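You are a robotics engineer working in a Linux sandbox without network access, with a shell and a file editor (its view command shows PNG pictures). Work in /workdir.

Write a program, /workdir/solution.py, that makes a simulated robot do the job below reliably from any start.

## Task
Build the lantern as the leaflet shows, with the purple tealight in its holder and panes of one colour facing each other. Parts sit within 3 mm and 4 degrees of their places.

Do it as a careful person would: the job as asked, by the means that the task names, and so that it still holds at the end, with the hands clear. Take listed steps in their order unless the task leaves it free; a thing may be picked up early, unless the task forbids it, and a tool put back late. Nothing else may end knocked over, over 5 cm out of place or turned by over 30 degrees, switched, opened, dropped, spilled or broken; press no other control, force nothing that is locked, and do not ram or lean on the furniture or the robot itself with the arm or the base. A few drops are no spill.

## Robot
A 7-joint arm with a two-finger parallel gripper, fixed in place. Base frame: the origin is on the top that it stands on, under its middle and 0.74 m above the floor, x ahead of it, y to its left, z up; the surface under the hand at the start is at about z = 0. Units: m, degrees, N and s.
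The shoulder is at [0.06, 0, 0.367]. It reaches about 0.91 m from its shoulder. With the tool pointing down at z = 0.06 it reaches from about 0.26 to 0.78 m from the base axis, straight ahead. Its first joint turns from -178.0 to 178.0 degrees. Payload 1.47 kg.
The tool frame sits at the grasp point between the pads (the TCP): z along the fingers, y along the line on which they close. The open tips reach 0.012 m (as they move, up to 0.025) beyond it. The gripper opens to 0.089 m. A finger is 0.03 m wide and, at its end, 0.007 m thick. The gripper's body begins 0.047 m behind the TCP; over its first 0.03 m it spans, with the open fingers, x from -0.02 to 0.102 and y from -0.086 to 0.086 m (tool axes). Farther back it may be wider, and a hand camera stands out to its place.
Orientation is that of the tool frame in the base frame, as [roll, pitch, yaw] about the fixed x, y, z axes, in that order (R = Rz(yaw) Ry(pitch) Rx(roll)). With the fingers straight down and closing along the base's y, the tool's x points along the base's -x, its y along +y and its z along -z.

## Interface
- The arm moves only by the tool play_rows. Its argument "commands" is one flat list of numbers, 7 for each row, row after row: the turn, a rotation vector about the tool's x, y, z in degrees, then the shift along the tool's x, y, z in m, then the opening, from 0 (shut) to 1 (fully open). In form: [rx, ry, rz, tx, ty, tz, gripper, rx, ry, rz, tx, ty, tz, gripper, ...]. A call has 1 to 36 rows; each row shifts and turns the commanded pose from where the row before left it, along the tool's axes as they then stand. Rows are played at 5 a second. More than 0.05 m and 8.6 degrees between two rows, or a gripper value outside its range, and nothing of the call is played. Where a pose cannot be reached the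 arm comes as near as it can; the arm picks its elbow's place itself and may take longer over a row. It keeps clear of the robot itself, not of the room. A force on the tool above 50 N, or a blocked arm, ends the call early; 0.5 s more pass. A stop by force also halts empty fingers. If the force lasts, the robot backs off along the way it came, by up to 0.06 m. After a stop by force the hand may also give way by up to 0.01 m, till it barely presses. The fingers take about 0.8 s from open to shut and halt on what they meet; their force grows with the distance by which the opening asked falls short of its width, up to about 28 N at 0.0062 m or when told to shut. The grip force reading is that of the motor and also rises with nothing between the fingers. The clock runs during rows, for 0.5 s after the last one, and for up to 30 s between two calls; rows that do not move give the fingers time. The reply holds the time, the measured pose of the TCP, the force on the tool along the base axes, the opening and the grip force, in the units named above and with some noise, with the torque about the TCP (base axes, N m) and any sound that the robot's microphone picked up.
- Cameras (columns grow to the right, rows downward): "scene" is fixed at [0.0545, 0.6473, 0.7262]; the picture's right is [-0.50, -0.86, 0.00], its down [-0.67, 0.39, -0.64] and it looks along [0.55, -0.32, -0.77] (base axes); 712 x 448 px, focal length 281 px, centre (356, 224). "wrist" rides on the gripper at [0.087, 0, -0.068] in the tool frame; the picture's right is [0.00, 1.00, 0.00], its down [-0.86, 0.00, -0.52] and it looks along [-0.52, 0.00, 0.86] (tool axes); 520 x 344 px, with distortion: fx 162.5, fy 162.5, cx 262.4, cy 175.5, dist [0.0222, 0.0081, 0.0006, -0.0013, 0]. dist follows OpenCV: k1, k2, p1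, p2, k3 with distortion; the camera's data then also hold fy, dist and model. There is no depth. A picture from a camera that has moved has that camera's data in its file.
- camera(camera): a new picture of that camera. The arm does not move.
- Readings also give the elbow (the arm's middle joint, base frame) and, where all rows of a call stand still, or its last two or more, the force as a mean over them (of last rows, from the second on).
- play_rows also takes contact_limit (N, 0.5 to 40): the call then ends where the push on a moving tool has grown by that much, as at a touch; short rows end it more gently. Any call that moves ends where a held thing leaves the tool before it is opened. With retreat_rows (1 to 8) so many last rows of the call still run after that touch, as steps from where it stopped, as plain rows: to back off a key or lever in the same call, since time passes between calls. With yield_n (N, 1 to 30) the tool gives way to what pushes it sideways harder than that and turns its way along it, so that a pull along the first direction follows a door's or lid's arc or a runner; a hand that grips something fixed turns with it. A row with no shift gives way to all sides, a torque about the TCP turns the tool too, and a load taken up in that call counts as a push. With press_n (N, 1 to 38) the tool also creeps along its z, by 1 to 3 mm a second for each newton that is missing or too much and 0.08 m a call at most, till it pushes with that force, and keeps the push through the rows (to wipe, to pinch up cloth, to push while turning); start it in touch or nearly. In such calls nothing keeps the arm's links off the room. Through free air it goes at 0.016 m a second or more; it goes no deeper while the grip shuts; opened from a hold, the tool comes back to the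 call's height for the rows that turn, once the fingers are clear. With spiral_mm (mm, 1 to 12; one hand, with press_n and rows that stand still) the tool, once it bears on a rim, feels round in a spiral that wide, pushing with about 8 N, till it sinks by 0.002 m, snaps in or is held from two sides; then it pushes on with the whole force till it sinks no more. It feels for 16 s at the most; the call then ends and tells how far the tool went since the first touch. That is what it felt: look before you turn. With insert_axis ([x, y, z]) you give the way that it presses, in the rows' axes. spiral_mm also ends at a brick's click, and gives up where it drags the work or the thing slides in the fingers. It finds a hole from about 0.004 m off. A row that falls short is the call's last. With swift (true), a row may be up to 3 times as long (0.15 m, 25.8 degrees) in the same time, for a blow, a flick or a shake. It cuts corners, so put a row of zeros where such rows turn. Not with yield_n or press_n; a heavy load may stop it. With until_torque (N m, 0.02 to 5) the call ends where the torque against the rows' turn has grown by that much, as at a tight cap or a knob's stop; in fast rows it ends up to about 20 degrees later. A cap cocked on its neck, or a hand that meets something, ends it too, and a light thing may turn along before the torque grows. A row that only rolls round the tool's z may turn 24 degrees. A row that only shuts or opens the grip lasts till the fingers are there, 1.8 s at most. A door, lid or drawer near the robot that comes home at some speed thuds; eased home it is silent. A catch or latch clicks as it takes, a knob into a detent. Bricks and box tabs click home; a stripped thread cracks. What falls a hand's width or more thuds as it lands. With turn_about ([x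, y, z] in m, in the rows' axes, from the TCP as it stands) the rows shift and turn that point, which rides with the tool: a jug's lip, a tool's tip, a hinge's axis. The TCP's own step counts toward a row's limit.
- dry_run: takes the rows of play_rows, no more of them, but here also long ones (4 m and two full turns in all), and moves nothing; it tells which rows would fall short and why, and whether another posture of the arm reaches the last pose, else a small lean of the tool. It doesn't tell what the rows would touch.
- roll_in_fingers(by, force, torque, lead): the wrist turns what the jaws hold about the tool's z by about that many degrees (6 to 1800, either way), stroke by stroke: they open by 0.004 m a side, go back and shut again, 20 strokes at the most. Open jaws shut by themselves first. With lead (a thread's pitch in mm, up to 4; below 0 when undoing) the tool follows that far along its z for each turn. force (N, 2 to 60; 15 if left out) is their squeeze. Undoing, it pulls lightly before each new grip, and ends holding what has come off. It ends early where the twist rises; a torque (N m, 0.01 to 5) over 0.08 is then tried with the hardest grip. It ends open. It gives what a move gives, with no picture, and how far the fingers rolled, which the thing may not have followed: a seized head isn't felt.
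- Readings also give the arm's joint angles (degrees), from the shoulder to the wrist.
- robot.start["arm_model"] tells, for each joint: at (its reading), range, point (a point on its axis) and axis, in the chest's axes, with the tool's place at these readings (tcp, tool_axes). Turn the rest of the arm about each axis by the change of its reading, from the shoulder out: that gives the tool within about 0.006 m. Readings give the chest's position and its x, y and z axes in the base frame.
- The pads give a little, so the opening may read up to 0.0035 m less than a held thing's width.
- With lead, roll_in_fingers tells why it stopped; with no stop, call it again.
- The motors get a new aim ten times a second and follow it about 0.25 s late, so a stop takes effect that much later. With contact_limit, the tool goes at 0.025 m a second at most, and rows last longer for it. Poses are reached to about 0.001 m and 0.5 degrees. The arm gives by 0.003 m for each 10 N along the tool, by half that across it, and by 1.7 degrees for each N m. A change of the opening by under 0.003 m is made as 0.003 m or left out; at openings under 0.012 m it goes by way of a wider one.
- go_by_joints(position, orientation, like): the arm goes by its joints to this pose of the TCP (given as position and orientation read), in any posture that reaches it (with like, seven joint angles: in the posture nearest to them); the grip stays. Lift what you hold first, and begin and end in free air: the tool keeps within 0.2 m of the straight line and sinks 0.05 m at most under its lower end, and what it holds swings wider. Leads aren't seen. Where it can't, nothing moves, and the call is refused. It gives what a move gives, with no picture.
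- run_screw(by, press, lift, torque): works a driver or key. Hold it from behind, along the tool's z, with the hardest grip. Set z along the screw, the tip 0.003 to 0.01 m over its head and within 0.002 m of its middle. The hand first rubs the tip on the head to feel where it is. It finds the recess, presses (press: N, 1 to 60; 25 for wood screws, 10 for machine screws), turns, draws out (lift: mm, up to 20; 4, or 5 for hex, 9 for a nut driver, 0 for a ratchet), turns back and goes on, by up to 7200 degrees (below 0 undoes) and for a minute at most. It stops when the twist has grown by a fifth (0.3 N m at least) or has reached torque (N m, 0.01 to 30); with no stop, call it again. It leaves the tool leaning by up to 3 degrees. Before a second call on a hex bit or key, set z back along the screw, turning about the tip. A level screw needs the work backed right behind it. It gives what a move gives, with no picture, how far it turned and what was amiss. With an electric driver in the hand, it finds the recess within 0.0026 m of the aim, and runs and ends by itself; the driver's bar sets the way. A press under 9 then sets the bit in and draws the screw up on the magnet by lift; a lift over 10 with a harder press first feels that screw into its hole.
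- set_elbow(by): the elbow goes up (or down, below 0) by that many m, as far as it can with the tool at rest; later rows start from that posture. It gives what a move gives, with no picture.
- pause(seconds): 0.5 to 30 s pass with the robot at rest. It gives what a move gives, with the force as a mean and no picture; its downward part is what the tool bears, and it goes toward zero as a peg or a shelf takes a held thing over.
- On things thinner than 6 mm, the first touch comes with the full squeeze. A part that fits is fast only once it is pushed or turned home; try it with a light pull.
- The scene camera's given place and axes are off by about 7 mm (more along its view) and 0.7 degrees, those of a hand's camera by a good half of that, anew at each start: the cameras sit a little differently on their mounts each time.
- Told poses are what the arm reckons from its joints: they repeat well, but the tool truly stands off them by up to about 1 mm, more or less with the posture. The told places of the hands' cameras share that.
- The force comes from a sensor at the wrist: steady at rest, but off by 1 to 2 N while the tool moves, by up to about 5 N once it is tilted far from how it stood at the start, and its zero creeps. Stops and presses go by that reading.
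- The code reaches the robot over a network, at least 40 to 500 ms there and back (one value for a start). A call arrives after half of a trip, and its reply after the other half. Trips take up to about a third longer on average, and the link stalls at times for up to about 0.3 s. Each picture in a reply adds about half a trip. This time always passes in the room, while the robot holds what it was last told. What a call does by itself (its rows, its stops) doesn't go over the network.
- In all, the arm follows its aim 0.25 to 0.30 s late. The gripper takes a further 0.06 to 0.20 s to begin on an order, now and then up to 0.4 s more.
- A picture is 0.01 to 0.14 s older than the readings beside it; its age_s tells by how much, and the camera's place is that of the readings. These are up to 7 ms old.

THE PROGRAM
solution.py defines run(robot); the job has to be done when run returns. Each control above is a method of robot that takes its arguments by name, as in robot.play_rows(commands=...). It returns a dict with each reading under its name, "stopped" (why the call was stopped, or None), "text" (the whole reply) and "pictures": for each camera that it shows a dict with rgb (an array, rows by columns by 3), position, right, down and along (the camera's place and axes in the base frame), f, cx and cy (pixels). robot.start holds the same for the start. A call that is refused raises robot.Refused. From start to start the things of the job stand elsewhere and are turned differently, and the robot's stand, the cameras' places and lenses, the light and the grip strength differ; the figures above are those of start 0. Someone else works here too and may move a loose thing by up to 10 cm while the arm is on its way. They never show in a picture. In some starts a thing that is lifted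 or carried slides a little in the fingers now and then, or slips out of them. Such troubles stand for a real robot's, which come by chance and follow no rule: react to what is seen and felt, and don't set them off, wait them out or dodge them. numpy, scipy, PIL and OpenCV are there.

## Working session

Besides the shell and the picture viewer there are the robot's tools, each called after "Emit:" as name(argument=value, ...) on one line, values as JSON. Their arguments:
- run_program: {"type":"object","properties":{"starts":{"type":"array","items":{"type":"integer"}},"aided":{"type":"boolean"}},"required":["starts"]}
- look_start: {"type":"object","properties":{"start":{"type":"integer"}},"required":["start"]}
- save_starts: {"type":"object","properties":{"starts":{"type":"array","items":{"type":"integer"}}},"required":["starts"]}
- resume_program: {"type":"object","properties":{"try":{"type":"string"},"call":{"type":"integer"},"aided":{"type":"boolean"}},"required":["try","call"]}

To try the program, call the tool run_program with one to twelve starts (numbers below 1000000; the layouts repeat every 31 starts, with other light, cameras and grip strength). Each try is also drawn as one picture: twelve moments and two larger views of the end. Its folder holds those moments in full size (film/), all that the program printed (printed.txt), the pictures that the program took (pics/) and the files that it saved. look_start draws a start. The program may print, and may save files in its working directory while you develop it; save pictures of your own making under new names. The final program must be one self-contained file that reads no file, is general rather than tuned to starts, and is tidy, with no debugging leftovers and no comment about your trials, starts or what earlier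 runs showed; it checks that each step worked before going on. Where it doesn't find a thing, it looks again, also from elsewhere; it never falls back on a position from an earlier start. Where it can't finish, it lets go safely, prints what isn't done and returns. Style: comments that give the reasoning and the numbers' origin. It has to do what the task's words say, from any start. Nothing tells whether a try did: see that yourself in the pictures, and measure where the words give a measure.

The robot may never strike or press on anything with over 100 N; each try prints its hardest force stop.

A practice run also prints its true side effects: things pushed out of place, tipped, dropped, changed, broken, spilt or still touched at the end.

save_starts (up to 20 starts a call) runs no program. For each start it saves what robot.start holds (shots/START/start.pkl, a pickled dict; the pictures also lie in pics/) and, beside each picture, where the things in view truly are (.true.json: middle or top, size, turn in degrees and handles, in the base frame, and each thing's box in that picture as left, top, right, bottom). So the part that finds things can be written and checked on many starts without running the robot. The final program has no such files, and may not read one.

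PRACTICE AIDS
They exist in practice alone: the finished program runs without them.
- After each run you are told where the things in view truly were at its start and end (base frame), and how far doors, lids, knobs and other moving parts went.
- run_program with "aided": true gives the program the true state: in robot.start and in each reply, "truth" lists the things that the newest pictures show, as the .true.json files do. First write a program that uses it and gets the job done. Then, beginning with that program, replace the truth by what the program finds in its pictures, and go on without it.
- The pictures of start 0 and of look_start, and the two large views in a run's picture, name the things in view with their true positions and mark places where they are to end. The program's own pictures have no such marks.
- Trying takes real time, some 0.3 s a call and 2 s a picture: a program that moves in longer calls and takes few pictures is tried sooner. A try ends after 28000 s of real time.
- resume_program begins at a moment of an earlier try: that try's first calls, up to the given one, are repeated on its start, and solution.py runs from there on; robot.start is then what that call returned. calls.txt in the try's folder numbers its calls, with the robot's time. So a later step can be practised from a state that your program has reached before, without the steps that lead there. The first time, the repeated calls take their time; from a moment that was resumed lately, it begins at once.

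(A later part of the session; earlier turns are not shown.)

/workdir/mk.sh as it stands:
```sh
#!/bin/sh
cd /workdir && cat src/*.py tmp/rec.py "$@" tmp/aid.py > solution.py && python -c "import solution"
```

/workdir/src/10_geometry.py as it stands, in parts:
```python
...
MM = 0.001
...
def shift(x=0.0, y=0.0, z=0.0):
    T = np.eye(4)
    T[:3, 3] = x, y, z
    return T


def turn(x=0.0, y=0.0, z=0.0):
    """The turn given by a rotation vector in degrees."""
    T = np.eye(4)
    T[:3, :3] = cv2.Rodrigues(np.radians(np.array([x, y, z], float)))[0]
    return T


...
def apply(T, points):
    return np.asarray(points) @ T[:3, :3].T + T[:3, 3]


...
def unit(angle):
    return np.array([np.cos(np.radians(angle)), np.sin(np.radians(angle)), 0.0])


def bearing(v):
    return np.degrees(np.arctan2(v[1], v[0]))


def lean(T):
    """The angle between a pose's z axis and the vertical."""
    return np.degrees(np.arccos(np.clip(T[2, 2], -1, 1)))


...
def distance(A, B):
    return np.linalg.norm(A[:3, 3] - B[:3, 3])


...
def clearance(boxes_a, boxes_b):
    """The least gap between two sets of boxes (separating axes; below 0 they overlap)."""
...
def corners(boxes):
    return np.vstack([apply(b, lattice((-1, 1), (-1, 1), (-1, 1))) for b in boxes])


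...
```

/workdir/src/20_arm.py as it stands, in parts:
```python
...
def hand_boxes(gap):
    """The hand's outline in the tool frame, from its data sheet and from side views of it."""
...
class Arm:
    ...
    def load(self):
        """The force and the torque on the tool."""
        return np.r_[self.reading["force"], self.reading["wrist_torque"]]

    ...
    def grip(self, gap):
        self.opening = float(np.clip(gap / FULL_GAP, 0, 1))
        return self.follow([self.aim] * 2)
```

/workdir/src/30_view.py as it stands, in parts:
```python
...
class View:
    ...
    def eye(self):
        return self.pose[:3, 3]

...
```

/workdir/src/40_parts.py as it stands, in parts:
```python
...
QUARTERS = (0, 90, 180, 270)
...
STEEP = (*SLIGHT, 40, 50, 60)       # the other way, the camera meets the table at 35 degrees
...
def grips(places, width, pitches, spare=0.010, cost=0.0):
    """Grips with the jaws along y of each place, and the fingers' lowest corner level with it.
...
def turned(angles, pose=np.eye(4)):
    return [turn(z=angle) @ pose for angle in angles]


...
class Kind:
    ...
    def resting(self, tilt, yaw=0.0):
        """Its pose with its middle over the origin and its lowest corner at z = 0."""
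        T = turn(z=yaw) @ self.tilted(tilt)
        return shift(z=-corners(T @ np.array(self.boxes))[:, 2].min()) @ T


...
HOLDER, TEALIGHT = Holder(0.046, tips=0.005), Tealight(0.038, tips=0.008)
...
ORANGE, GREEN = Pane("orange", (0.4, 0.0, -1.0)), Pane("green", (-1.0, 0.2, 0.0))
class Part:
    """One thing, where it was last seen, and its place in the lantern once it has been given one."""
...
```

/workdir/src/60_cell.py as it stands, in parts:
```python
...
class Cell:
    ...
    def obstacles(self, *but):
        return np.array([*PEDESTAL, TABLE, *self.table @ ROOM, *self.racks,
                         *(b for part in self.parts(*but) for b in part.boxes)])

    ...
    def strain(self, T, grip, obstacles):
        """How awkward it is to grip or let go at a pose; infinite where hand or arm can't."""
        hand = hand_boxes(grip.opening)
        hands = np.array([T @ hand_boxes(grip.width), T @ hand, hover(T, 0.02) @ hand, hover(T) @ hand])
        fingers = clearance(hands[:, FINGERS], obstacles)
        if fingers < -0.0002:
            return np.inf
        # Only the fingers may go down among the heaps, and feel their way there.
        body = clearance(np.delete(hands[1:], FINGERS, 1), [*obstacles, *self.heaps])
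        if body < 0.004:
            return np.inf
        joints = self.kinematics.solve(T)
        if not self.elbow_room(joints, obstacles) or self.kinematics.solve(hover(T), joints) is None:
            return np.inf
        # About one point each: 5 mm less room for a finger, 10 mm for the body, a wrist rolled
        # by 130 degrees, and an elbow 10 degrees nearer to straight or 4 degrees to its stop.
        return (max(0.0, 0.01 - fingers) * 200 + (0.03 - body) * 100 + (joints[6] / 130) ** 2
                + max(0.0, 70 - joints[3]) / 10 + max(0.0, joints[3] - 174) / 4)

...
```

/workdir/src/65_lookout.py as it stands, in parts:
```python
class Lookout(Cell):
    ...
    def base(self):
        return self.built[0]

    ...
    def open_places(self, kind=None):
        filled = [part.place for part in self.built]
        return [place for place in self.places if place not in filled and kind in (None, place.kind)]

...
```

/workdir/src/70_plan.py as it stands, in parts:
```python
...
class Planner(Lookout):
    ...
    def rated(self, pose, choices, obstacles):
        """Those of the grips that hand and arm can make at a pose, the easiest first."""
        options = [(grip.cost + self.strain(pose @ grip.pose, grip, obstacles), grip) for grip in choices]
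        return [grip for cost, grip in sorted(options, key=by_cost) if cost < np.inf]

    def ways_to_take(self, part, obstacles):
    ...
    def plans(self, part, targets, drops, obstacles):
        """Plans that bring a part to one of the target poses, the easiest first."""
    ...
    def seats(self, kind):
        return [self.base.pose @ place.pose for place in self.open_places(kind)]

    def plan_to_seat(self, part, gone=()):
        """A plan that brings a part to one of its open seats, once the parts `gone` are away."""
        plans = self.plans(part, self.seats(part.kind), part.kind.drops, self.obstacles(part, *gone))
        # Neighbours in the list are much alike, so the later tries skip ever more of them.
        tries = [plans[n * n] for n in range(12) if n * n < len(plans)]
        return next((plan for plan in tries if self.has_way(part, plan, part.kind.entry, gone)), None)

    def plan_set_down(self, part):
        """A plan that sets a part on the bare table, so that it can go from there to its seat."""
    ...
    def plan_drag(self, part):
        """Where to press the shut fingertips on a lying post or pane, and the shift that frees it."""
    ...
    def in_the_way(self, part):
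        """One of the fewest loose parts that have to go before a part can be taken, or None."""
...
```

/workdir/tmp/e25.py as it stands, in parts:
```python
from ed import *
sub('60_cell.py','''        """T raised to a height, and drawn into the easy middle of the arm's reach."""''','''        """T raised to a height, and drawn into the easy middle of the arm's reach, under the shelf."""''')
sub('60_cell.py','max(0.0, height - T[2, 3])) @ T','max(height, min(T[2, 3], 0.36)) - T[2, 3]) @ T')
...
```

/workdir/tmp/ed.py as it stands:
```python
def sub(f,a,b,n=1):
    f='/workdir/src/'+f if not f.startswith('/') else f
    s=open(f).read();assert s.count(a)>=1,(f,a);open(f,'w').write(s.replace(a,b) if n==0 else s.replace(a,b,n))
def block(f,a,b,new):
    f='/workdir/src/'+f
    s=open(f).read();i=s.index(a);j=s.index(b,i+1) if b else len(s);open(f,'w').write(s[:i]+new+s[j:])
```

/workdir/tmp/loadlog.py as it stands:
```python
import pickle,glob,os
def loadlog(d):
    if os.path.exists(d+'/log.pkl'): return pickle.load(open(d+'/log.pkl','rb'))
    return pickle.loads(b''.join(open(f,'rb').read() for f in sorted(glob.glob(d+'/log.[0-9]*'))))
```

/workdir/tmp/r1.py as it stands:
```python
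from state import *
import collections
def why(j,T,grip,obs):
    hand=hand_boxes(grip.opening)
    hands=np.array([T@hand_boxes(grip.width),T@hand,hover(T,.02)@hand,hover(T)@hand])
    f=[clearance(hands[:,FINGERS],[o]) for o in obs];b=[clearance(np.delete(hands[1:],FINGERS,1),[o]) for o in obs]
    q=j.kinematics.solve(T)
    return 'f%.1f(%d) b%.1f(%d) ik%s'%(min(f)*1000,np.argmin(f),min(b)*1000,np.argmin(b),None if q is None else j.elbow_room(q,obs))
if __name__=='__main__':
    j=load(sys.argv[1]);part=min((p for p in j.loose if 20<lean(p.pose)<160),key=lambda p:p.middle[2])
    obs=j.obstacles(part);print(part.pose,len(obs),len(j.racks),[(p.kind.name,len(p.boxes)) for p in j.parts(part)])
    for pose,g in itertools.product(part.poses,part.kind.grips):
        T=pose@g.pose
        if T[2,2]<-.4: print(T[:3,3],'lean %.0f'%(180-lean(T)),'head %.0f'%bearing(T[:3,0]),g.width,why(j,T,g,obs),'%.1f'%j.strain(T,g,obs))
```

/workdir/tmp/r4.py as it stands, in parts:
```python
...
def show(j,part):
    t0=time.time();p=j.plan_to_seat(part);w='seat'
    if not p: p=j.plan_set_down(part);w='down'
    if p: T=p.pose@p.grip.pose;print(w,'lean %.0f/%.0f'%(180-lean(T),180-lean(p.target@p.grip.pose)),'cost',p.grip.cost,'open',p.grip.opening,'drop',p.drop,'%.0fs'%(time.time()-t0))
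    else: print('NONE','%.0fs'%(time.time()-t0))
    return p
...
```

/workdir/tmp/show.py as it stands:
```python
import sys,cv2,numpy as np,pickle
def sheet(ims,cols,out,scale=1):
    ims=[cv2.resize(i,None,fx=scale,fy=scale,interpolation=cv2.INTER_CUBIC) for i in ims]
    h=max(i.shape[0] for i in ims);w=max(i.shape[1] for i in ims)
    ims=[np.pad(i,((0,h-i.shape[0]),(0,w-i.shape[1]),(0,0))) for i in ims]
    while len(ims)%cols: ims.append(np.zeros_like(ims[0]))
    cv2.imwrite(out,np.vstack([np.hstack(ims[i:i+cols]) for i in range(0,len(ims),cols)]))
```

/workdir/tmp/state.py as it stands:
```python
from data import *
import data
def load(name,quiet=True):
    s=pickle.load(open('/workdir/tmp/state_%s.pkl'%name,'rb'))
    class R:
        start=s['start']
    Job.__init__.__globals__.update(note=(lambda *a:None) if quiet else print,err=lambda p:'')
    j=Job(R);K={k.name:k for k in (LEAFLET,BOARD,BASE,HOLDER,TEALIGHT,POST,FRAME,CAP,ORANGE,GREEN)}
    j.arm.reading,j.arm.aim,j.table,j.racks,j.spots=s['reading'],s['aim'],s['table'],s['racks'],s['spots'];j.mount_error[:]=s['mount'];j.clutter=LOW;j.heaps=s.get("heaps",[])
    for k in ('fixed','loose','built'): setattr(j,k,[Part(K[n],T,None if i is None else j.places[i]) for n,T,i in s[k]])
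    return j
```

```bash
cd /workdir/tmp; export OMP_NUM_THREADS=1; cat > t13.py <<'E'
from r1 import *
j=load('030_start31_85');part=[p for p in j.loose if p.kind is GREEN][0];obs=j.obstacles(part)
kind=GREEN
print(j.spots[0]*1000, part.middle*1000)
spot=np.array([.37,.23,0])
there=Part(kind,shift(*spot)@kind.resting(90,0));print(there.middle*1000)
for pose,g in itertools.product(there.poses,kind.grips):
    T=pose@g.pose
    if T[2,2]<-.4 and 180-lean(g.pose)<65 : print('cost %.1f'%g.cost,'lean %.0f'%(180-lean(T)),'head %.0f'%bearing(T[:3,0]),'camz %.2f'%T[2,0],why(j,T,g,obs),'%.1f'%j.strain(T,g,obs),corners(T@hand_boxes(g.width)[:1])[:,2].min()*1000)
E
time python t13.py; grep -n "def clearance" -A32 ../src/10_geometry.py
```

```text
[ 302.64 -513.36    0.  ] [ 379.03 -325.34    1.5 ]
[370.  230.    1.5]
cost 10.0 lean 30 head -90 camz -0.50 f-3.2(3) b5.2(3) ikTrue inf -5.7499999999999805
cost 10.0 lean 30 head 90 camz 0.50 f-0.8(3) b30.0(0) ikTrue inf -5.749999999999993
cost 11.0 lean 40 head 90 camz 0.64 f-1.0(3) b27.8(3) ikNone inf -5.821393804843261
cost 12.0 lean 50 head 90 camz 0.77 f-1.2(3) b-6.4(37) ikNone inf -5.8830222215594805
cost 13.0 lean 60 head 90 camz 0.87 f-1.3(3) b-6.4(37) ikNone inf -5.9330127018922125
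cost 12.0 lean 30 head -90 camz -0.50 f-0.3(3) b10.7(3) ikTrue inf -0.24999999999998634
cost 12.0 lean 30 head 90 camz 0.50 f-0.3(3) b30.0(0) ikTrue inf -0.24999999999999675
cost 13.0 lean 40 head 90 camz 0.64 f-0.3(3) b30.0(0) ikNone inf -0.3213938048432612
cost 14.0 lean 50 head 90 camz 0.77 f-0.4(3) b-5.4(37) ikNone inf -0.3830222215594828
cost 15.0 lean 60 head 90 camz 0.87 f-0.4(3) b-6.4(37) ikNone inf -0.43301270189221097
cost 11.0 lean 30 head -90 camz -0.50 f-3.1(3) b5.2(3) ikNone inf -5.749999999999984
cost 11.0 lean 30 head 90 camz 0.50 f-0.8(3) b30.0(0) ikNone inf -5.749999999999995
cost 12.0 lean 40 head 90 camz 0.64 f-1.0(3) b27.8(3) ikNone inf -5.821393804843263
cost 13.0 lean 50 head 90 camz 0.77 f-1.2(3) b1.3(37) ikNone inf -5.8830222215594805
cost 14.0 lean 60 head 90 camz 0.87 f-1.3(3) b-6.4(37) ikNone inf -5.9330127018922125
cost 13.0 lean 30 head -90 camz -0.50 f-0.3(3) b10.7(3) ikTrue inf -0.24999999999998634
cost 13.0 lean 30 head 90 camz 0.50 f-0.3(3) b30.0(0) ikNone inf -0.24999999999999675
cost 14.0 lean 40 head 90 camz 0.64 f-0.3(3) b30.0(0) ikNone inf -0.32139380484326463
cost 15.0 lean 50 head 90 camz 0.77 f-0.4(3) b5.1(37) ikNone inf -0.3830222215594863
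cost 16.0 lean 60 head 90 camz 0.87 f-0.4(3) b-6.4(37) ikNone inf -0.43301270189221447
cost 12.0 lean 30 head -90 camz -0.50 f-3.1(3) b5.2(3) ikNone inf -5.749999999999984
cost 12.0 lean 30 head 90 camz 0.50 f-0.8(3) b30.0(0) ikNone inf -5.749999999999995
cost 13.0 lean 40 head 90 camz 0.64 f-1.0(3) b27.8(3) ikNone inf -5.821393804843263
cost 14.0 lean 50 head 90 camz 0.77 f-1.2(3) b11.5(37) ikNone inf -5.883022221559484
cost 15.0 lean 60 head 90 camz 0.87 f-1.3(3) b-6.4(37) ikNone inf -5.9330127018922125
cost 14.0 lean 30 head -90 camz -0.50 f-0.3(3) b10.7(3) ikNone inf -0.24999999999998634
cost 14.0 lean 30 head 90 camz 0.50 f-0.3(3) b30.0(0) ikNone inf -0.24999999999999675
cost 15.0 lean 40 head 90 camz 0.64 f-0.3(3) b30.0(0) ikNone inf -0.32139380484326463
cost 16.0 lean 50 head 90 camz 0.77 f-0.4(3) b15.3(37) ikNone inf -0.3830222215594863
cost 17.0 lean 60 head 90 camz 0.87 f-0.4(3) b-6.4(37) ikNone inf -0.43301270189221447
cost 10.0 lean 30 head 90 camz -0.50 f-3.0(3) b5.2(3) ikTrue inf -5.749999999999984
cost 10.0 lean 30 head -90 camz 0.50 f-0.9(3) b30.0(0) ikTrue inf -5.7499999999999964
cost 11.0 lean 40 head -90 camz 0.64 f-1.1(3) b27.8(3) ikTrue inf -5.8213938048432645
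cost 12.0 lean 50 head -90 camz 0.77 f-1.3(3) b21.8(3) ikTrue inf -5.883022221559484
cost 13.0 lean 60 head -90 camz 0.87 f-1.5(3) b5.0(3) ikTrue inf -5.933012701892216
cost 12.0 lean 30 head 90 camz -0.50 f-0.3(3) b10.7(3) ikTrue inf -0.24999999999998634
cost 12.0 lean 30 head -90 camz 0.50 f-0.3(3) b30.0(0) ikTrue inf -0.24999999999999675
cost 13.0 lean 40 head -90 camz 0.64 f-0.3(3) b30.0(0) ikTrue inf -0.32139380484326807
cost 14.0 lean 50 head -90 camz 0.77 f-0.4(3) b27.3(3) ikTrue inf -0.38302222155948973
cost 15.0 lean 60 head -90 camz 0.87 f-0.4(3) b10.5(3) ikTrue inf -0.43301270189221797
cost 11.0 lean 30 head 90 camz -0.50 f-3.0(3) b5.2(3) ikTrue inf -5.749999999999984
cost 11.0 lean 30 head -90 camz 0.50 f-0.9(3) b30.0(0) ikTrue inf -5.749999999999995
cost 12.0 lean 40 head -90 camz 0.64 f-1.2(3) b27.8(3) ikTrue inf -5.821393804843263
cost 13.0 lean 50 head -90 camz 0.77 f-1.4(3) b21.8(3) ikTrue inf -5.883022221559484
cost 14.0 lean 60 head -90 camz 0.87 f-1.5(3) b5.0(3) ikTrue inf -5.933012701892216
cost 13.0 lean 30 head 90 camz -0.50 f-0.3(3) b10.7(3) ikTrue inf -0.24999999999998634
cost 13.0 lean 30 head -90 camz 0.50 f-0.3(3) b30.0(0) ikTrue inf -0.24999999999999675
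cost 14.0 lean 40 head -90 camz 0.64 f-0.3(3) b30.0(0) ikTrue inf -0.32139380484326463
cost 15.0 lean 50 head -90 camz 0.77 f-0.4(3) b27.3(3) ikTrue inf -0.3830222215594863
cost 16.0 lean 60 head -90 camz 0.87 f-0.4(3) b10.5(3) ikTrue inf -0.43301270189221447
cost 12.0 lean 30 head 90 camz -0.50 f-3.1(3) b5.2(3) ikTrue inf -5.749999999999984
cost 12.0 lean 30 head -90 camz 0.50 f-0.9(3) b30.0(0) ikTrue inf -5.749999999999995
cost 13.0 lean 40 head -90 camz 0.64 f-1.2(3) b27.8(3) ikTrue inf -5.821393804843263
cost 14.0 lean 50 head -90 camz 0.77 f-1.4(3) b21.8(3) ikTrue inf -5.883022221559484
cost 15.0 lean 60 head -90 camz 0.87 f-1.5(3) b5.0(3) ikTrue inf -5.9330127018922125
cost 14.0 lean 30 head 90 camz -0.50 f-0.3(3) b10.7(3) ikTrue inf -0.24999999999998634
cost 14.0 lean 30 head -90 camz 0.50 f-0.3(3) b30.0(0) ikTrue inf -0.24999999999999675
cost 15.0 lean 40 head -90 camz 0.64 f-0.3(3) b30.0(0) ikTrue inf -0.32139380484326463
cost 16.0 lean 50 head -90 camz 0.77 f-0.4(3) b27.3(3) ikTrue inf -0.3830222215594863
cost 17.0 lean 60 head -90 camz 0.87 f-0.4(3) b10.5(3) ikTrue inf -0.43301270189221447
115:def clearance(boxes_a, boxes_b):
116-    """The least gap between two sets of boxes (separating axes; below 0 they overlap)."""
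117-    A, B = np.asarray(boxes_a).reshape(-1, 4, 4), np.asarray(boxes_b).reshape(-1, 4, 4)
118-    apart = B[None, :, :3, 3] - A[:, None, :3, 3]
119-    reach = np.abs(A[:, None, :3, :3]).sum(3) + np.abs(B[None, :, :3, :3]).sum(3)
120-    i, j = np.nonzero((np.abs(apart) - reach).max(2) < 0.03)
121-    if len(i) == 0:
122-        return 0.03
123-    a, b = A[i, :3, :3].transpose(0, 2, 1), B[j, :3, :3].transpose(0, 2, 1)
124-    axes = np.concatenate([a, b, np.cross(a[:, :, None], b[:, None]).reshape(-1, 9, 3)], 1)
125-    axes = axes / (np.linalg.norm(axes, axis=2, keepdims=True) + 1e-15)
126-    width = np.abs(axes @ np.concatenate([a, b], 1).transpose(0, 2, 1)).sum(2)
127-    gaps = np.abs(axes @ apart[i, j][:, :, None])[..., 0] - width
128-    return min(0.03, np.where(width > 1e-6, gaps, -1).max(1).min())
129-
130-
131-def corners(boxes):
132-    return np.vstack([apply(b, lattice((-1, 1), (-1, 1), (-1, 1))) for b in boxes])
133-
134-
135-def outside(points, boxes):
136-    """How far each point is outside the nearest of the boxes (below 0 inside)."""
137-    return np.min([((np.abs(apply(inverse(b), points)) - 1) * np.linalg.norm(b[:3, :3], axis=0)).max(1)
138-                   for b in boxes], 0)
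139-
140-
141-def hidden(eye, points, boxes):
142-    """Which of the points lie behind one of the boxes, seen from `eye`."""
143-    if len(boxes) == 0:
144-        return np.zeros(len(points), bool)
145-    M = np.linalg.inv(np.asarray(boxes))
146-    start = (M[:, :3, :3] @ eye + M[:, :3, 3])[:, None]
147-    ray = (points - eye) @ M[:, :3, :3].transpose(0, 2, 1) + 1e-12
real	0m1.310s
user	0m1.144s
sys	0m0.142s
```

```bash
cd /workdir/tmp; cat ed.py; cat fake.py | head -80; cat data.py | head -30; ls state_*; ls ../shots | wc -l
```

```text
def sub(f,a,b,n=1):
    f='/workdir/src/'+f if not f.startswith('/') else f
    s=open(f).read();assert s.count(a)>=1,(f,a);open(f,'w').write(s.replace(a,b) if n==0 else s.replace(a,b,n))
def block(f,a,b,new):
    f='/workdir/src/'+f
    s=open(f).read();i=s.index(a);j=s.index(b,i+1) if b else len(s);open(f,'w').write(s[:i]+new+s[j:])
from data import *
class Fake:
    """kinematic stand-in, for checking plans offline"""
    class Refused(Exception): pass
    def __init__(s,st): s.start=st;s.r=dict(st);s.K=Kinematics(st);s.T=tool_of(st);s.n=0;s.r['stopped']=None;s.r['text']=''
    def _set(s,T,j=None):
        s.T=T;j=s.K.solve(T) if j is None else j;s.n+=1
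        s.r=dict(s.r,position=T[:3,3].tolist(),orientation=Rotation.from_matrix(T[:3,:3]).as_euler('xyz',degrees=True).tolist())
        if j is not None: s.r['joint angles']=list(j)
        return s.r
    def set_elbow(s,by): return s._set(s.T)
    def play_rows(s,commands,**k):
        T=s.T
        for r in np.reshape(commands,(-1,7)): T=T@shift(*r[3:6])@turn(*r[:3])
        s.r=dict(s.r,finger_gap=r[6]*.089);return s._set(T)
    def go_by_joints(s,position,orientation,like): return s._set(tool_of(dict(position=position,orientation=orientation)),like)
    def camera(s,camera): return s.start
import sys;sys.path.insert(0,'/workdir/tmp')
import pickle,glob,os
from loadlog import loadlog
def load_src(*names):
    g={}
    fs=sorted(glob.glob('/workdir/src/*.py'))
    for f in fs: exec(compile(open(f).read(),f,'exec'),g)
    return g
globals().update(load_src())
from show import sheet
np.set_printoptions(precision=2,suppress=True,linewidth=170)
def tool_of(r):
    T=shift(*r['position']);T[:3,:3]=Rotation.from_euler('xyz',r['orientation'],degrees=True).as_matrix();return T
def dataset(d):
    L=loadlog(d);tags=dict((i,t) for t,i in L[-1][1]);truth=L[-1][2]
    err=np.zeros(6);V={}
    for i,(n,kw,r) in enumerate(L[:-1]):
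        if 'position' in r: last=r
        if i in tags: V.setdefault(tags[i],[]).append(View(r['pictures']['wrist'],tool_of(last),last['finger_gap'],err))
    return V,truth,err,L
DS=sorted(glob.glob('/workdir/runs/008_*')+glob.glob('/workdir/runs/009_*'),key=lambda s:int(s.split('start')[1]))
def bgr(v): return v.rgb[:,:,::-1].astype(np.uint8).copy()
KIND={'lantern base':BASE,'candle holder':HOLDER,'purple tealight':TEALIGHT,'corner post':POST,'top frame':FRAME,'chimney cap':CAP,'orange pane':ORANGE,'green pane':GREEN}
def tpose(t):
    k=KIND[t['name']];return shift(*t['centre'])@turn(z=t['yaw'])@shift(z=-k.height/2)
def tboxes(truth,skip=None): return [tpose(t)@b for t in truth if t['name'] in KIND and t is not skip and 'pane' not in t['name'] for b in KIND[t['name']].boxes]
def calib(V,truth):
    t=[t for t in truth if t['name']=='lantern base'][0]
    return fit(BASE,tpose(t),V['base'],[.01,.01,.0002,.05,.05,5],tboxes(truth,t),(10,6,4,3,2,1.5,1.5),None,[.003,.003,.007]+[.4]*3)
def crop(v,k,T,half=40,z=4,draw=True,others=()):
state_020_start10_540.pkl
state_020_start11_271.pkl
state_020_start14_216.pkl
state_020_start9_274.pkl
state_020_start9_770.pkl
state_021_start31_654.pkl
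state_021_start37_341.pkl
state_021_start37_573.pkl
state_023_start41_30.pkl
state_023_start41_60.pkl
state_024_start37_29.pkl
state_024_start37_58.pkl
state_030_start31_85.pkl
state_031_start34_44.pkl
state_L0.pkl
state_L1.pkl
state_L10.pkl
state_L11.pkl
state_L12.pkl
state_L13.pkl
state_L14.pkl
state_L15.pkl
state_L2.pkl
state_L3.pkl
state_L4.pkl
state_L5.pkl
state_L6.pkl
state_L7.pkl
state_L8.pkl
state_L9.pkl
16
```

```bash
cd /workdir/tmp; grep -l "L%d\|'L'" *.py; for f in $(grep -l "L%d\|'L'" *.py); do echo "== $f"; cat $f; done | head -90
```

```text
d1.py
r4.py
s3.py
== d1.py
from data import *
import time
def test(d,first=0):
    vs,tr,st,err=survey_of(d,first);tb=table_of(st);t0=time.time()
    vol=Volume(vs,tb,['paper','slate','pine'],PEDESTAL)
    def show(k,known):
        n=k.count;ps=vol.find(k,n,known);o=''
        for i,p in enumerate(ps[:n+1]):
            ds=[np.linalg.norm(p.middle-t['centre'])*1e3 for t in tr if KIND.get(t['name']) is k] or [np.linalg.norm((p.middle-t['centre'])[:2])*1e3 for t in tr if k.name in t['name']] or [-1]
            o+=(' |' if i==n else '')+' %.2f/%.0f'%(p.rating,min(ds))+('L%d'%lean(p.pose) if lean(p.pose)>12 else '')
        print(k.name[:4]+o,end='; ');return ps[:n]
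    print(d[5:],end=' ')
    known=show(BASE,[])
    known[0].pose,_=fit(BASE,known[0].pose,vs,BASE.spread,PEDESTAL,(6,4,3,2,1.5,1.5),None,[.003,.003,.007]+[.4]*3)
    known+=show(LEAFLET,known)
    show(BOARD,known)
    vol=Volume(vs,tb,['brass','purple','walnut','copper','orange','green'],[*PEDESTAL,*known[1].boxes])
    for k in (HOLDER,TEALIGHT,CAP,FRAME,ORANGE,GREEN,POST): known+=show(k,known)
    print(round(time.time()-t0,1))
if __name__=='__main__':
    for d in sorted(glob.glob(sys.argv[1]))[int(sys.argv[2])::2]: test(d)
== r4.py
from r1 import *
import time
print(len(POST.grips),len(ORANGE.grips),len(FRAME.grips))
def show(j,part):
    t0=time.time();p=j.plan_to_seat(part);w='seat'
    if not p: p=j.plan_set_down(part);w='down'
    if p: T=p.pose@p.grip.pose;print(w,'lean %.0f/%.0f'%(180-lean(T),180-lean(p.target@p.grip.pose)),'cost',p.grip.cost,'open',p.grip.opening,'drop',p.drop,'%.0fs'%(time.time()-t0))
    else: print('NONE','%.0fs'%(time.time()-t0))
    return p
if __name__=='__main__':
  for n in ('020_start9_770','020_start9_274','020_start10_540'):
    j=load(n);part=min((p for p in j.loose if 20<lean(p.pose)<160),key=lambda p:p.middle[2]);j.racks=j.racks[-14:];show(j,part)
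  for n in range(16):
    j=load('L%d'%n)
    for pl in j.places[:-2]:
        j.loose.remove([p for p in j.loose if p.kind is pl.kind][0]);j.built.append(Part(pl.kind,j.base.pose@pl.pose,pl))
    print(n,end=' ');show(j,[p for p in j.loose if p.kind is FRAME][0])
== s3.py
from s2 import *
from r4 import show,why
j,V,err=redo('024_start37',58,());p=j.loose[-1];views=[V[k] for k in sorted(V)[-4:-1]]
j.measure(p,views);p.pose,c=face_grooves(p.pose,views,j.screens(p));print(err(p),c);show(j,p)
def late(n,nb,kind,pose):
    j=load('L%d'%n)
    for pl in j.places[:-2]:
        j.loose.remove([p for p in j.loose if p.kind is pl.kind][0]);j.built.append(Part(pl.kind,j.base.pose@pl.pose,pl))
    return j
for n,kind,c,yaw,seat in ((0,GREEN,(.292,-.514,0),-140,(.531,.008)),(3,ORANGE,(.324,-.056,.0185),26,(.424,-.056))):
    j=late(n,0,0,0);b=min((b for b in j.built if isinstance(b.kind,Pane)),key=lambda b:np.linalg.norm(b.middle[:2]-seat));j.built.remove(b)
    p=Part(b.kind,shift(*c)@kind.resting(90,yaw));j.loose.append(p);print(n,'in table',apply(inverse(j.table),p.middle),'base',j.base.middle,len(j.heaps));show(j,p)
    obs=j.obstacles(p);W=j.ways_to_take(p,obs);print(len(W),[(round(180-lean(g.pose)),g.cost) for c,_,g in W[:10]])
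    k=0
    for pose,g in itertools.product(p.poses,p.kind.grips):
        T=pose@g.pose
        if T[2,2]<-.4:
            k+=1
            if k%17==0: print(T[:3,3],'lean %.0f'%(180-lean(T)),'head %.0f'%bearing(T[:3,0]),g.width,why(j,T,g,obs))
    print('drag',j.plan_drag(p))
```

```bash
cd /workdir/tmp; export OMP_NUM_THREADS=1; cat > reg.py <<'E'
from state import *
import time
out={}
for n in range(int(sys.argv[2]),16,2):
    j=load('L%d'%n);s=''
    while j.open_places():
        kind=j.open_places()[0].kind
        parts=sorted((p for p in j.loose if type(p.kind) is type(kind)),key=lambda p:np.linalg.norm(p.middle-j.base.middle))
        for part in parts:
            plan=j.plan_to_seat(part)
            if plan: break
        if plan:
            place=min(j.open_places(part.kind),key=lambda pl:distance(j.base.pose@pl.pose,plan.target))
            T=plan.pose@plan.grip.pose;s+=' %s%.0f/%.0f'%(part.kind.name[0],plan.grip.cost,bearing(T[:3,0]))
        else:
            part=parts[0];place=j.open_places(part.kind)[0];s+=' %s:%s'%(part.kind.name,'DOWN' if j.plan_set_down(part) else 'NONE')
        j.loose.remove(part);j.built.append(Part(part.kind,j.base.pose@place.pose,place))
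    print(n,s,file=open('reg_%s_%s.txt'%(sys.argv[1],sys.argv[2]),'a'))
E
rm -f reg_*.txt; (python reg.py a 0 & python reg.py a 1; wait)
python - <<'E'
from ed import *
sub('10_geometry.py','''    axes = axes / (np.linalg.norm(axes, axis=2, keepdims=True) + 1e-15)
''','''    lengths = np.linalg.norm(axes, axis=2)
    axes = axes / lengths[..., None].clip(1e-12)
''')
sub('10_geometry.py','''np.where(width > 1e-6, gaps, -1).max(1).min())''','''np.where(lengths > 1e-12, gaps, -1).max(1).min())     # parallel edges give no axis''')
sub('60_cell.py','fingers < -0.0002:','fingers < -0.0005:       # their boxes are that much wider than they are')
E
time (python reg.py b 0 & python reg.py b 1; wait); cat reg_a_?.txt > A; cat reg_b_?.txt > B; cat B; diff A B
```

```text
0  h3/51 t0/107 p0/45 p0/45 p0/45 p1/-135 o0/-54 o0/-54 g0/-54 g0/-54 t0/36 c0/17
2  h0/-9 t1/-64 p0/0 p0/0 p0/0 p0/0 o0/-95 o0/-95 g0/-95 g0/-95 t0/-95 c1/-2
4  h0/-13 t2/78 p0/0 p0/0 p0/0 p0/0 o0/-91 o0/-91 g0/-91 g0/-91 t0/-91 c0/-27
6  h1/54 t0/106 p0/45 p0/45 p0/45 p0/45 o0/-45 o0/-45 g0/-45 g0/-45 t7/-44 c0/43
8  h0/129 t1/-176 p0/90 p0/90 p0/90 p1/90 o0/-1 o0/-1 g0/-1 g0/-1 t3/-0 c0/70
10  h0/34 t0/46 p0/45 p0/45 p1/45 p2/-135 o0/-48 o0/-48 g0/-48 g0/-48 t0/43 c1/19
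12  h0/40 tealight:NONE p0/46 p0/46 p0/46 p2/-134 o0/-55 o0/-55 g0/-55 g0/-55 t0/35 c0/28
14  h0/62 t0/45 p0/48 p0/48 p5/-132 p1/35 o0/-47 o0/-47 g0/-47 g0/-47 t0/44 c1/27
1  h0/103 t2/137 p0/43 p0/43 p0/43 p1/43 o0/-43 o0/-43 g0/-43 g0/-43 t3/47 c0/26
3  h0/35 t0/18 p0/45 p0/45 p0/45 p1/45 o0/-45 o0/-45 g0/-45 g0/-45 t0/45 c1/32
5  h1/-24 t3/132 p0/45 p0/45 p2/45 p2/-45 o0/-42 o1/-42 g0/-42 g3/-42 t0/-42 c1/40
7  h0/94 t0/139 p0/85 p0/85 p0/85 p1/85 o0/3 o0/3 g0/3 g0/3 t0/-86 c1/72
9  h0/77 t0/151 p0/90 p0/90 p0/90 p1/-90 o0/-8 o0/-8 g0/-8 g0/-8 t0/83 c0/78
11  h0/-38 t2/92 p0/3 p0/3 p3/3 post:DOWN o0/-88 o0/-88 g0/-88 g0/-88 t0/2 c0/-18
13  h0/20 t3/126 p0/39 p0/39 p0/39 p1/39 o0/-45 o0/-45 g0/-45 g0/-45 t0/45 c1/29
15  h2/-176 t0/79 p0/82 p0/82 p0/82 p1/82 o0/-1 o0/-1 g0/-1 g0/-1 t0/90 c0/63
real	1m17.920s
user	2m29.559s
sys	0m1.239s
```

```bash
cd /workdir/tmp; export OMP_NUM_THREADS=1; ls -d ../runs/*start12 ../runs/*start43 ../runs/*start74; cat > t14.py <<'E'
from r1 import *
from r4 import show
import time
j=load('L12');p=[p for p in j.loose if p.kind is TEALIGHT][0];print(p.middle,lean(p.pose),[(q.kind.name,(q.middle-p.middle).round(3)) for q in j.parts(p) if np.linalg.norm(q.middle-p.middle)<.13])
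print(j.in_the_way(p))
j=load('030_start31_85',False);part=[p for p in j.loose if p.kind is GREEN][0];show(j,part)
j=load('031_start34_44',False);part=[p for p in j.loose if p.kind is ORANGE][0];show(j,part)
print(part.pose,[(q.kind.name,(q.middle-part.middle).round(3)) for q in j.parts(part) if np.linalg.norm(q.middle-part.middle)<.16],len(j.racks),len(j.heaps))
obs=j.obstacles(part);print(len(obs),[(p.kind.name,len(p.boxes)) for p in j.parts(part)])
for pose,g in itertools.product(part.poses,part.kind.grips):
    T=pose@g.pose
    if T[2,2]<-.4 and round(180-lean(T))%20==0 and abs(g.cost-(180-lean(T))/10-8)>.5 and g.cost-(180-lean(T))/10<9.01: print(T[:3,3],'lean %.0f'%(180-lean(T)),'head %.0f'%bearing(T[:3,0]),'camz %.2f'%T[2,0],why(j,T,g,obs))
E
time python t14.py; grep -n "teal" ../runs/020_start12/notes.txt | head
```

```text
../runs/008_start12
../runs/017_start12
../runs/018_start12
../runs/019_start12
../runs/022_start43
../runs/025_start43
400 254 64
[0.78 0.16 0.01] 21.543761061723536 [('post', array([-0.09, -0.03,  0.06])), ('post', array([-0.02,  0.05,  0.06])), ('post', array([-0.06,  0.01,  0.06]))]
<Part object at 0x7f9071fc2580>
  plans 6 22.42318415121533
seat lean 30/60 cost 12.0 open 0.089 drop 0.065 2s
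  plans 0
  plans 0
  plans 0
  plans 0
NONE 1s
[[-0.87 -0.22 -0.44  0.35]
 [-0.43 -0.1   0.9  -0.1 ]
 [-0.24  0.97 -0.01  0.02]
 [ 0.    0.    0.    1.  ]] [('board', array([-0.07, -0.1 , -0.02])), ('top frame', array([-0.1 , -0.07,  0.  ])), ('base', array([ 0.11,  0.05, -0.01])), ('holder', array([0.11, 0.05, 0.01])), ('tealight', array([0.11, 0.05, 0.01])), ('post', array([0.07, 0.1 , 0.05])), ('post', array([0.06, 0.01, 0.05])), ('post', array([ 0.14, -0.01,  0.05])), ('orange pane', array([0.12, 0.09, 0.06])), ('green pane', array([0.06, 0.06, 0.06]))] 0 87
43 [('leaflet', 1), ('board', 1), ('board', 1), ('cap', 12), ('top frame', 4), ('base', 1), ('holder', 4), ('tealight', 4), ('post', 1), ('post', 1), ('post', 1), ('post', 1), ('orange pane', 1), ('green pane', 1), ('green pane', 1)]ls: cannot access '../runs/*start74': No such file or directory

real	0m8.556s
user	0m8.270s
sys	0m0.255s
grep: ../runs/020_start12/notes.txt: No such file or directory
```

```bash
cd /workdir/tmp; export OMP_NUM_THREADS=1; cat > t14.py <<'E'
from r1 import *
j=load('031_start34_44',False);part=[p for p in j.loose if p.kind is ORANGE][0]
obs=j.obstacles(part)
for pose,g in itertools.product(part.poses,part.kind.grips):
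    T=pose@g.pose
    if T[2,2]<-.4 and g.cost in (9,11,10) and round(180-lean(g.pose))==90: print(T[:3,3],g.cost,'lean %.0f'%(180-lean(T)),'head %.0f'%bearing(T[:3,0]),'camz %.2f'%T[2,0],why(j,T,g,obs),j.strain(T,g,obs))
# drag
kind=ORANGE;axis=bearing(part.pose[:3,2]);half=.0015;touches=[]
for z in np.linspace(0.008, kind.height - 0.008, 7):
    top = shift(*apply(part.pose, (0, 0, z)) + (0, 0, half + MM)) @ turn(z=axis)
    touches += grips([top @ way for way in turned(QUARTERS)], 0.0, STEEP, 0.0, 50 * abs(z - kind.middle))
print(len(j.rated(np.eye(4),touches,obs)))
raised=shift(z=.004)@part.boxes;walls=np.delete(obs,3,0)
for length, angle in itertools.product((0.025, 0.05, 0.09), range(0, 360, 60)):
    way = [shift(*share * length * unit(axis + angle)) for share in np.linspace(0, 1, 7)]
    print(length,round(axis+angle),np.array([clearance(s@raised,walls) for s in way])*1000,np.array([clearance(s@raised,j.heaps) for s in way])*1000)
print([h[:2,3].round(2).tolist() for h in j.heaps if clearance(h,raised)<.03])
E
time python t14.py; grep -n "teal\|SETB" ../runs/022_start43/notes.txt | head; ls ../runs/031_start34/film | head -20
```

```text
[ 0.3  -0.03  0.03] 9.0 lean 14 head 116 camz -0.01 f-2.3(10) b3.9(41) ikTrue inf
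[ 0.3  -0.03  0.03] 9.0 lean 14 head -64 camz 0.01 f-2.3(10) b3.9(41) ikTrue inf
[ 0.31 -0.04  0.03] 10.0 lean 14 head 116 camz -0.01 f-2.8(23) b-7.1(41) ikTrue inf
[ 0.31 -0.04  0.03] 10.0 lean 14 head -64 camz 0.01 f-2.8(23) b-7.1(41) ikTrue inf
[ 0.32 -0.06  0.03] 9.0 lean 14 head 116 camz -0.01 f-10.6(38) b-18.8(41) ikTrue inf
[ 0.32 -0.06  0.03] 9.0 lean 14 head -64 camz 0.01 f-10.6(38) b-18.8(41) ikTrue inf
[ 0.32 -0.06  0.03] 11.0 lean 14 head 116 camz -0.01 f-9.5(38) b-17.7(41) ikNone inf
[ 0.32 -0.06  0.03] 11.0 lean 14 head -64 camz 0.01 f-9.5(38) b-17.7(41) ikTrue inf
[ 0.34 -0.09  0.03] 9.0 lean 14 head -64 camz 0.01 f-8.8(23) b-10.6(38) ikTrue inf
[ 0.34 -0.09  0.03] 9.0 lean 14 head 116 camz -0.01 f-8.8(23) b-10.6(38) ikNone inf
[ 0.33 -0.07  0.03] 10.0 lean 14 head -64 camz 0.01 f-12.2(38) b-28.3(38) ikTrue inf
[ 0.33 -0.07  0.03] 10.0 lean 14 head 116 camz -0.01 f-12.2(38) b-28.3(38) ikNone inf
[ 0.32 -0.06  0.03] 9.0 lean 14 head -64 camz 0.01 f-10.6(38) b-18.8(41) ikTrue inf
[ 0.32 -0.06  0.03] 9.0 lean 14 head 116 camz -0.01 f-10.6(38) b-18.8(41) ikTrue inf
[ 0.32 -0.06  0.03] 11.0 lean 14 head -64 camz 0.01 f-9.5(38) b-17.7(41) ikTrue inf
[ 0.32 -0.06  0.03] 11.0 lean 14 head 116 camz -0.01 f-9.5(38) b-17.7(41) ikNone inf
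17
0.025 116 [0.75 0.75 0.75 0.75 0.75 0.75 0.75] [30. 30. 30. 30. 30. 30. 30.]
0.025 176 [ 0.75  1.28  0.58 -0.12 -0.82 -1.52 -2.22] [30. 30. 30. 30. 30. 30. 30.]
0.025 236 [ 0.75  1.16  0.31 -0.54 -1.39 -2.24 -3.09] [30. 30. 30. 30. 30. 30. 30.]
0.025 296 [0.75 0.75 0.75 0.75 0.75 0.75 0.75] [30. 30. 30. 30. 30. 30. 30.]
0.025 356 [  0.75  -2.86  -6.47 -10.07 -13.68 -17.29 -20.9 ] [30. 30. 30. 30. 30. 30. 30.]
0.025 416 [  0.75  -2.86  -6.47 -10.07 -13.68 -17.29 -20.9 ] [30. 30. 30. 30. 30. 30. 30.]
0.05 116 [0.75 0.75 0.75 0.75 0.75 3.45 3.51] [30. 30. 30. 30. 30. 30. 30.]
0.05 176 [ 0.75  0.58 -0.82 -2.22 -3.62 -5.03 -6.43] [30. 30. 30. 30. 30. 30. 30.]
0.05 236 [ 0.75  0.31 -1.39 -3.09 -4.79 -6.49 -8.19] [30. 30. 30. 30. 30. 30. 30.]
0.05 296 [0.75 0.75 0.75 0.75 0.75 0.75 0.75] [30. 30. 30. 30. 30. 30. 30.]
0.05 356 [  0.75  -6.47 -13.68 -20.9  -24.14 -22.38 -20.62] [30. 30. 30. 30. 30. 30. 30.]
0.05 416 [  0.75  -6.47 -13.68 -20.9  -24.37 -22.67 -20.97] [30. 30. 30. 30. 30. 30. 30.]
0.09 116 [0.75 0.75 0.75 3.48 3.58 3.69 3.8 ] [30. 30. 30. 30. 30. 30. 30.]
0.09 176 [  0.75  -0.54  -3.06  -5.59  -8.11 -10.63 -13.15] [30. 30. 30. 30. 30. 30. 30.]
0.09 236 [  0.75  -1.05  -4.11  -7.17 -10.23 -13.29 -15.76] [30. 30. 30. 30. 30. 30. 30.]
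0.09 296 [0.75 0.75 0.75 0.75 0.75 2.54 2.64] [30. 30. 30. 30. 30. 30. 30.]
0.09 356 [  0.75 -12.24 -24.84 -21.67 -18.51 -15.34 -13.2 ] [30. 30. 30. 30. 30. 30. 30.]
0.09 416 [  0.75 -12.24 -25.05 -21.99 -18.26 -10.8  -21.03] [30. 30. 30. 30. 30. 30. 30.]
[]
5:20 found tealight 0.39996132 <1 -1 1 L22/21>
27:83 measured tealight 0.63 <1 1 2 L22/21> 3
48:136 measured tealight 0.73 <0 0 0 L21/21> 3
50:136 pick tealight tool lean 35.20 in part 30.00 at target 30.02 drop 0.00
54:159 SETBACK the arm stopped on its way (dropped on purpose)
58:183 found tealight 0.6166301 <0 0 -1 L1/0>
70:190   sits tealight 0.03 [-0.0 -0.1 15.0] <-124 -161 18 L0/0>
71:198 measured tealight 1.00 <1 0 0 L0/0> 3
74:198 pick tealight tool lean 0.00 in part 0.00 at target 0.03 drop 0.00
80:236   sits tealight 0.93 [0.4 0.3 15.0] <0 0 -1 L0/0>
00_0s.png
01_65s.png
02_106s.png
03_178s.png
04_251s.png
05_347s.png
06_489s.png
07_678s.png
08_930s.png
09_1097s.png
10_1271s.png
11_1433s.png
real	0m1.478s
user	0m1.329s
sys	0m0.148s
```

View /workdir/runs/031_start34/film/11_1433s.png

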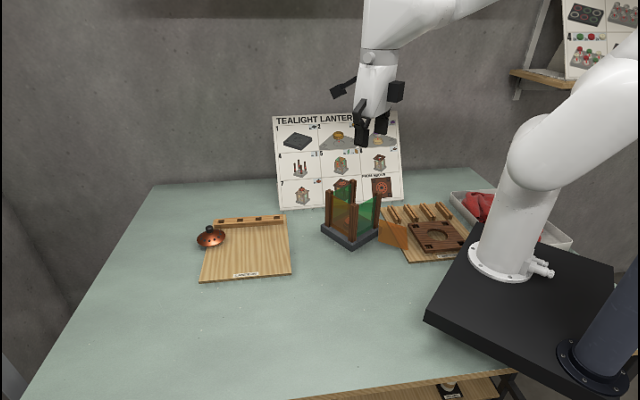

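```bash
cd /workdir/tmp; export OMP_NUM_THREADS=1; cat > t14.py <<'E'
from r1 import *
j=load('031_start34_44',True);part=[p for p in j.loose if p.kind is ORANGE][0]
obs=j.obstacles(part);print(j.plan_drag(part))
kind=ORANGE;axis=bearing(part.pose[:3,2]);half=.0015;touches=[]
for z in np.linspace(0.008, kind.height - 0.008, 7):
    top = shift(*apply(part.pose, (0, 0, z)) + (0, 0, half + MM)) @ turn(z=axis)
    touches += grips([top @ way for way in turned(QUARTERS)], 0.0, STEEP, 0.0, 50 * abs(z - kind.middle))
touches=j.rated(np.eye(4),touches,obs)
for length in (.05,.09,.13):
  for angle in (0,180):
    way = [shift(*share * length * unit(axis + angle)) for share in np.linspace(0, 1, 7)]
    print(length,angle,sum(all(j.strain(step @ g.pose, g, obs) < np.inf for step in way[2::2]) for g in touches),len(j.ways_to_take(Part(kind,way[-1]@part.pose),obs)),why(j,way[-1]@touches[0].pose,touches[0],obs))
E
time python t14.py
```

```text
None
0.05 0 4 0 f22.8(3) b17.2(38) ikTrue
0.05 180 9 0 f13.5(10) b-11.2(38) ikTrue
0.09 0 0 14 f22.8(3) b30.0(0) ikTrue
0.09 180 4 0 f13.5(10) b-11.2(38) ikTrue
0.13 0 0 34 f22.8(3) b30.0(0) ikTrue
0.13 180 3 0 f13.5(10) b24.3(38) ikTrue
real	0m3.760s
user	0m3.577s
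sys	0m0.150s
```

```bash
cd /workdir/tmp; export OMP_NUM_THREADS=1; python - <<'E'
from ed import *
block('70_plan.py','''        for _, way in sorted(options, key=by_cost)[:12]:''','''    def in_the_way''','''        wedged = not self.ways_to_take(part, obstacles)

        def helps(step):
            there = Part(kind, step @ part.pose)
            return (self.ways_to_take(there, obstacles) if wedged
                    else self.plans(there, self.seats(kind), kind.drops, obstacles))

        ways = [way for _, way in sorted(options, key=by_cost)[:12] if helps(way[-1])]
        # Where the hand has no room to go the whole way, half of it will do for a start.
        for way, grip in itertools.product(ways + [way[:4] for way in ways], touches):
            if all(self.strain(step @ grip.pose, grip, obstacles) < np.inf for step in way[::-2]):
                return grip.pose, way[-1]
        return None

''')
E
cat > t14.py <<'E'
from r1 import *
from r4 import show
j=load('031_start34_44',True);part=[p for p in j.loose if p.kind is ORANGE][0]
for _ in range(3):
    if show(j,part): break
    T,s=j.plan_drag(part);print(T[:3,3],180-lean(T),s[:3,3]);part.pose=s@part.pose
E
time python t14.py; cd ..; ./mk.sh tmp/resume.py; cat tmp/resume.py
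```

```text
400 254 64
NONE 1s
[ 0.3  -0.02  0.05] 8.537736562175269e-07 [-0.02  0.04  0.  ]
NONE 1s
[ 0.3  -0.02  0.05] 8.537736562175269e-07 [0.   0.02 0.  ]
down lean 24/20 cost 11.0 open 0.089 drop 0.0 9s
RESUME={1282.3: {'mount': [-0.0046, -0.0054, -0.0031, 0.2, -0.2, -0.1], 'model': {'at': [-61.57, -14.65, 36.55, 129.99, 9.79, 62.18, 149.54], 'range': [[-175.0, 175.0], [-116.0, 118.0], [-175.0, 175.0], [-3.0, 181.0], [-175.0, 175.0], [-95.0, 178.0], [-175.0, 175.0]], 'point': [[0.06, 0.0, 0.0], [0.06, 0.0, 0.0], [0.0247, 0.0652, 0.2835], [0.0716, 0.0442, 0.2942], [0.37, -0.1165, 0.2021], [0.37, -0.1165, 0.2021], [0.4355, -0.1551, 0.1051]], 'axis': [[0.0, 0.0, 1.0], [0.8794, 0.4761, 0.0], [-0.1204, 0.2224, 0.9675], [0.4321, 0.8891, -0.1506], [0.7621, -0.4494, -0.4661], [0.5078, 0.8615, -0.0002], [0.0004, -0.0005, -1.0]], 'slides': [False, False, False, False, False, False, False], 'tcp': [0.4356, -0.1552, -0.0447], 'tool_axes': [[-1.0, 0.001, -0.0004], [0.001, 1.0, -0.0005], [0.0004, -0.0005, -1.0]]}, 'base': (0.494, -0.019, -144), 'built': [0, 1, 2, 3, 4, 5]}, 1270.4: {'mount': [-0.0018, 0.001, 0.0018, 0.2, -0.2, -0.1], 'model': {'at': [-24.21, 5.59, -15.5, 118.38, 1.9, 56.22, 139.31], 'range': [[-175.0, 175.0], [-116.0, 118.0], [-175.0, 175.0], [-3.0, 181.0], [-175.0, 175.0], [-95.0, 178.0], [-175.0, 175.0]], 'point': [[0.06, 0.0, 0.0], [0.06, 0.0, 0.0], [0.086, -0.0117, 0.2916], [0.1262, -0.0452, 0.2867], [0.3765, -0.2568, 0.1608], [0.3765, -0.2568, 0.1608], [0.4343, -0.3063, 0.0639]], 'axis': [[0.0, 0.0, 1.0], [0.4101, 0.912, 0.0], [0.0889, -0.04, 0.9952], [0.6378, 0.7698, -0.026], [0.6309, -0.5415, -0.5556], [0.6521, 0.7581, 0.0016], [0.0014, 0.0009, -1.0]], 'slides': [False, False, False, False, False, False, False], 'tcp': [0.4345, -0.3062, -0.0859], 'tool_axes':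 [[-1.0, 0.0002, -0.0014], [0.0002, 1.0, 0.0009], [0.0014, 0.0009, -1.0]]}, 'base': (0.433, -0.011, -11), 'built': [0, 1, 2, 3, 4, 5]}}

_init=Job.__init__
def init(self,robot):
    c=RESUME[min(RESUME,key=lambda t:abs(t-robot.start['t']))]
    s=dict(robot.start);note('start keys',list(s).count('arm_model'));s.setdefault('arm_model',c['model'])
    s['pictures']={k:robot.camera(camera=k)['pictures'][k] for k in ('scene','wrist')};robot.start=s
    _init(self,robot);self.mount_error[:]=c['mount'];self.arm.opening=min(1,self.arm.gap/FULL_GAP)
    x,y,a=c['base'];t=bearing(self.table[:3,0])+42;a=t+wrap(a-t,90);self.unsure=self.places[6:10]*(len(c['built'])==6);self.built=[Part(BASE,shift(x,y)@turn(z=a))]
    for i in c['built']:
        pl=self.places[i] if isinstance(i,int) else min(self.places,key=lambda p:np.linalg.norm((self.base.pose@p.pose)[:2,3]-i))
        self.built.append(Part(pl.kind,self.base.pose@pl.pose,pl))
Job.__init__=init
Arm.stand_up=lambda self:None
SETBACKS_IN_A_ROW=2
real	0m16.606s
user	0m16.425s
sys	0m0.123s
```

Emit:
resume_program(try="022_start31", call=745, aided=true)

```text
start 31: the program ran to its end; ended at 1864 s after 299 calls; force stops 0; side effects: none; picture: runs/032_start31/film.png
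truly, at the start (base frame, m): lantern base middle [0.494, -0.019, 0.013], turned -144.0 degrees; corner post middle [0.748, 0.201, 0.076], turned 45.0 degrees; orange pane middle [0.366, -0.149, 0.062], turned -54.0 degrees; corner post middle [0.71, 0.162, 0.076], turned 135.0 degrees; green pane middle [0.279, -0.213, 0.062], turned -54.0 degrees; corner post middle [0.672, 0.124, 0.076], turned 45.0 degrees; orange pane middle [0.322, -0.181, 0.062], turned -54.0 degrees; corner post middle [0.634, 0.086, 0.076], turned 135.0 degrees; green pane middle [0.235, -0.245, 0.062], turned -54.0 degrees; candle holder middle [0.654, 0.358, 0.012], turned 133.0 degrees; purple tealight middle [0.559, 0.134, 0.017], turned 140.0 degrees; top frame middle [0.225, -0.098, 0.022], turned -144.0 degrees; chimney cap middle [0.632, 0.271, 0.032], turned 45.0 degrees; post board middle [0.626, 0.208, 0.013], turned -135.0 degrees
truly, at the end (base frame, m): lantern base middle [0.494, -0.019, 0.013], turned -144.0 degrees; corner post middle [0.43, -0.008, 0.075], turned -54.0 degrees; orange pane middle [0.467, 0.019, 0.079], turned 36.0 degrees; corner post middle [0.504, 0.046, 0.075], turned -144.0 degrees; corner post middle [0.484, -0.083, 0.075], turned 36.0 degrees; corner post middle [0.559, -0.029, 0.075], turned 126.0 degrees; top frame middle [0.495, -0.018, 0.137], turned -144.0 degrees; chimney cap middle [0.495, -0.018, 0.158], turned 6.0 degrees; lantern leaflet middle [0.64, -0.157, 0.133], turned -139.0 degrees; post board middle [0.626, 0.209, 0.013], turned -135.0 degrees; pane board middle [0.256, -0.14, 0.014], turned -144.0 degrees
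The lantern is built.
```

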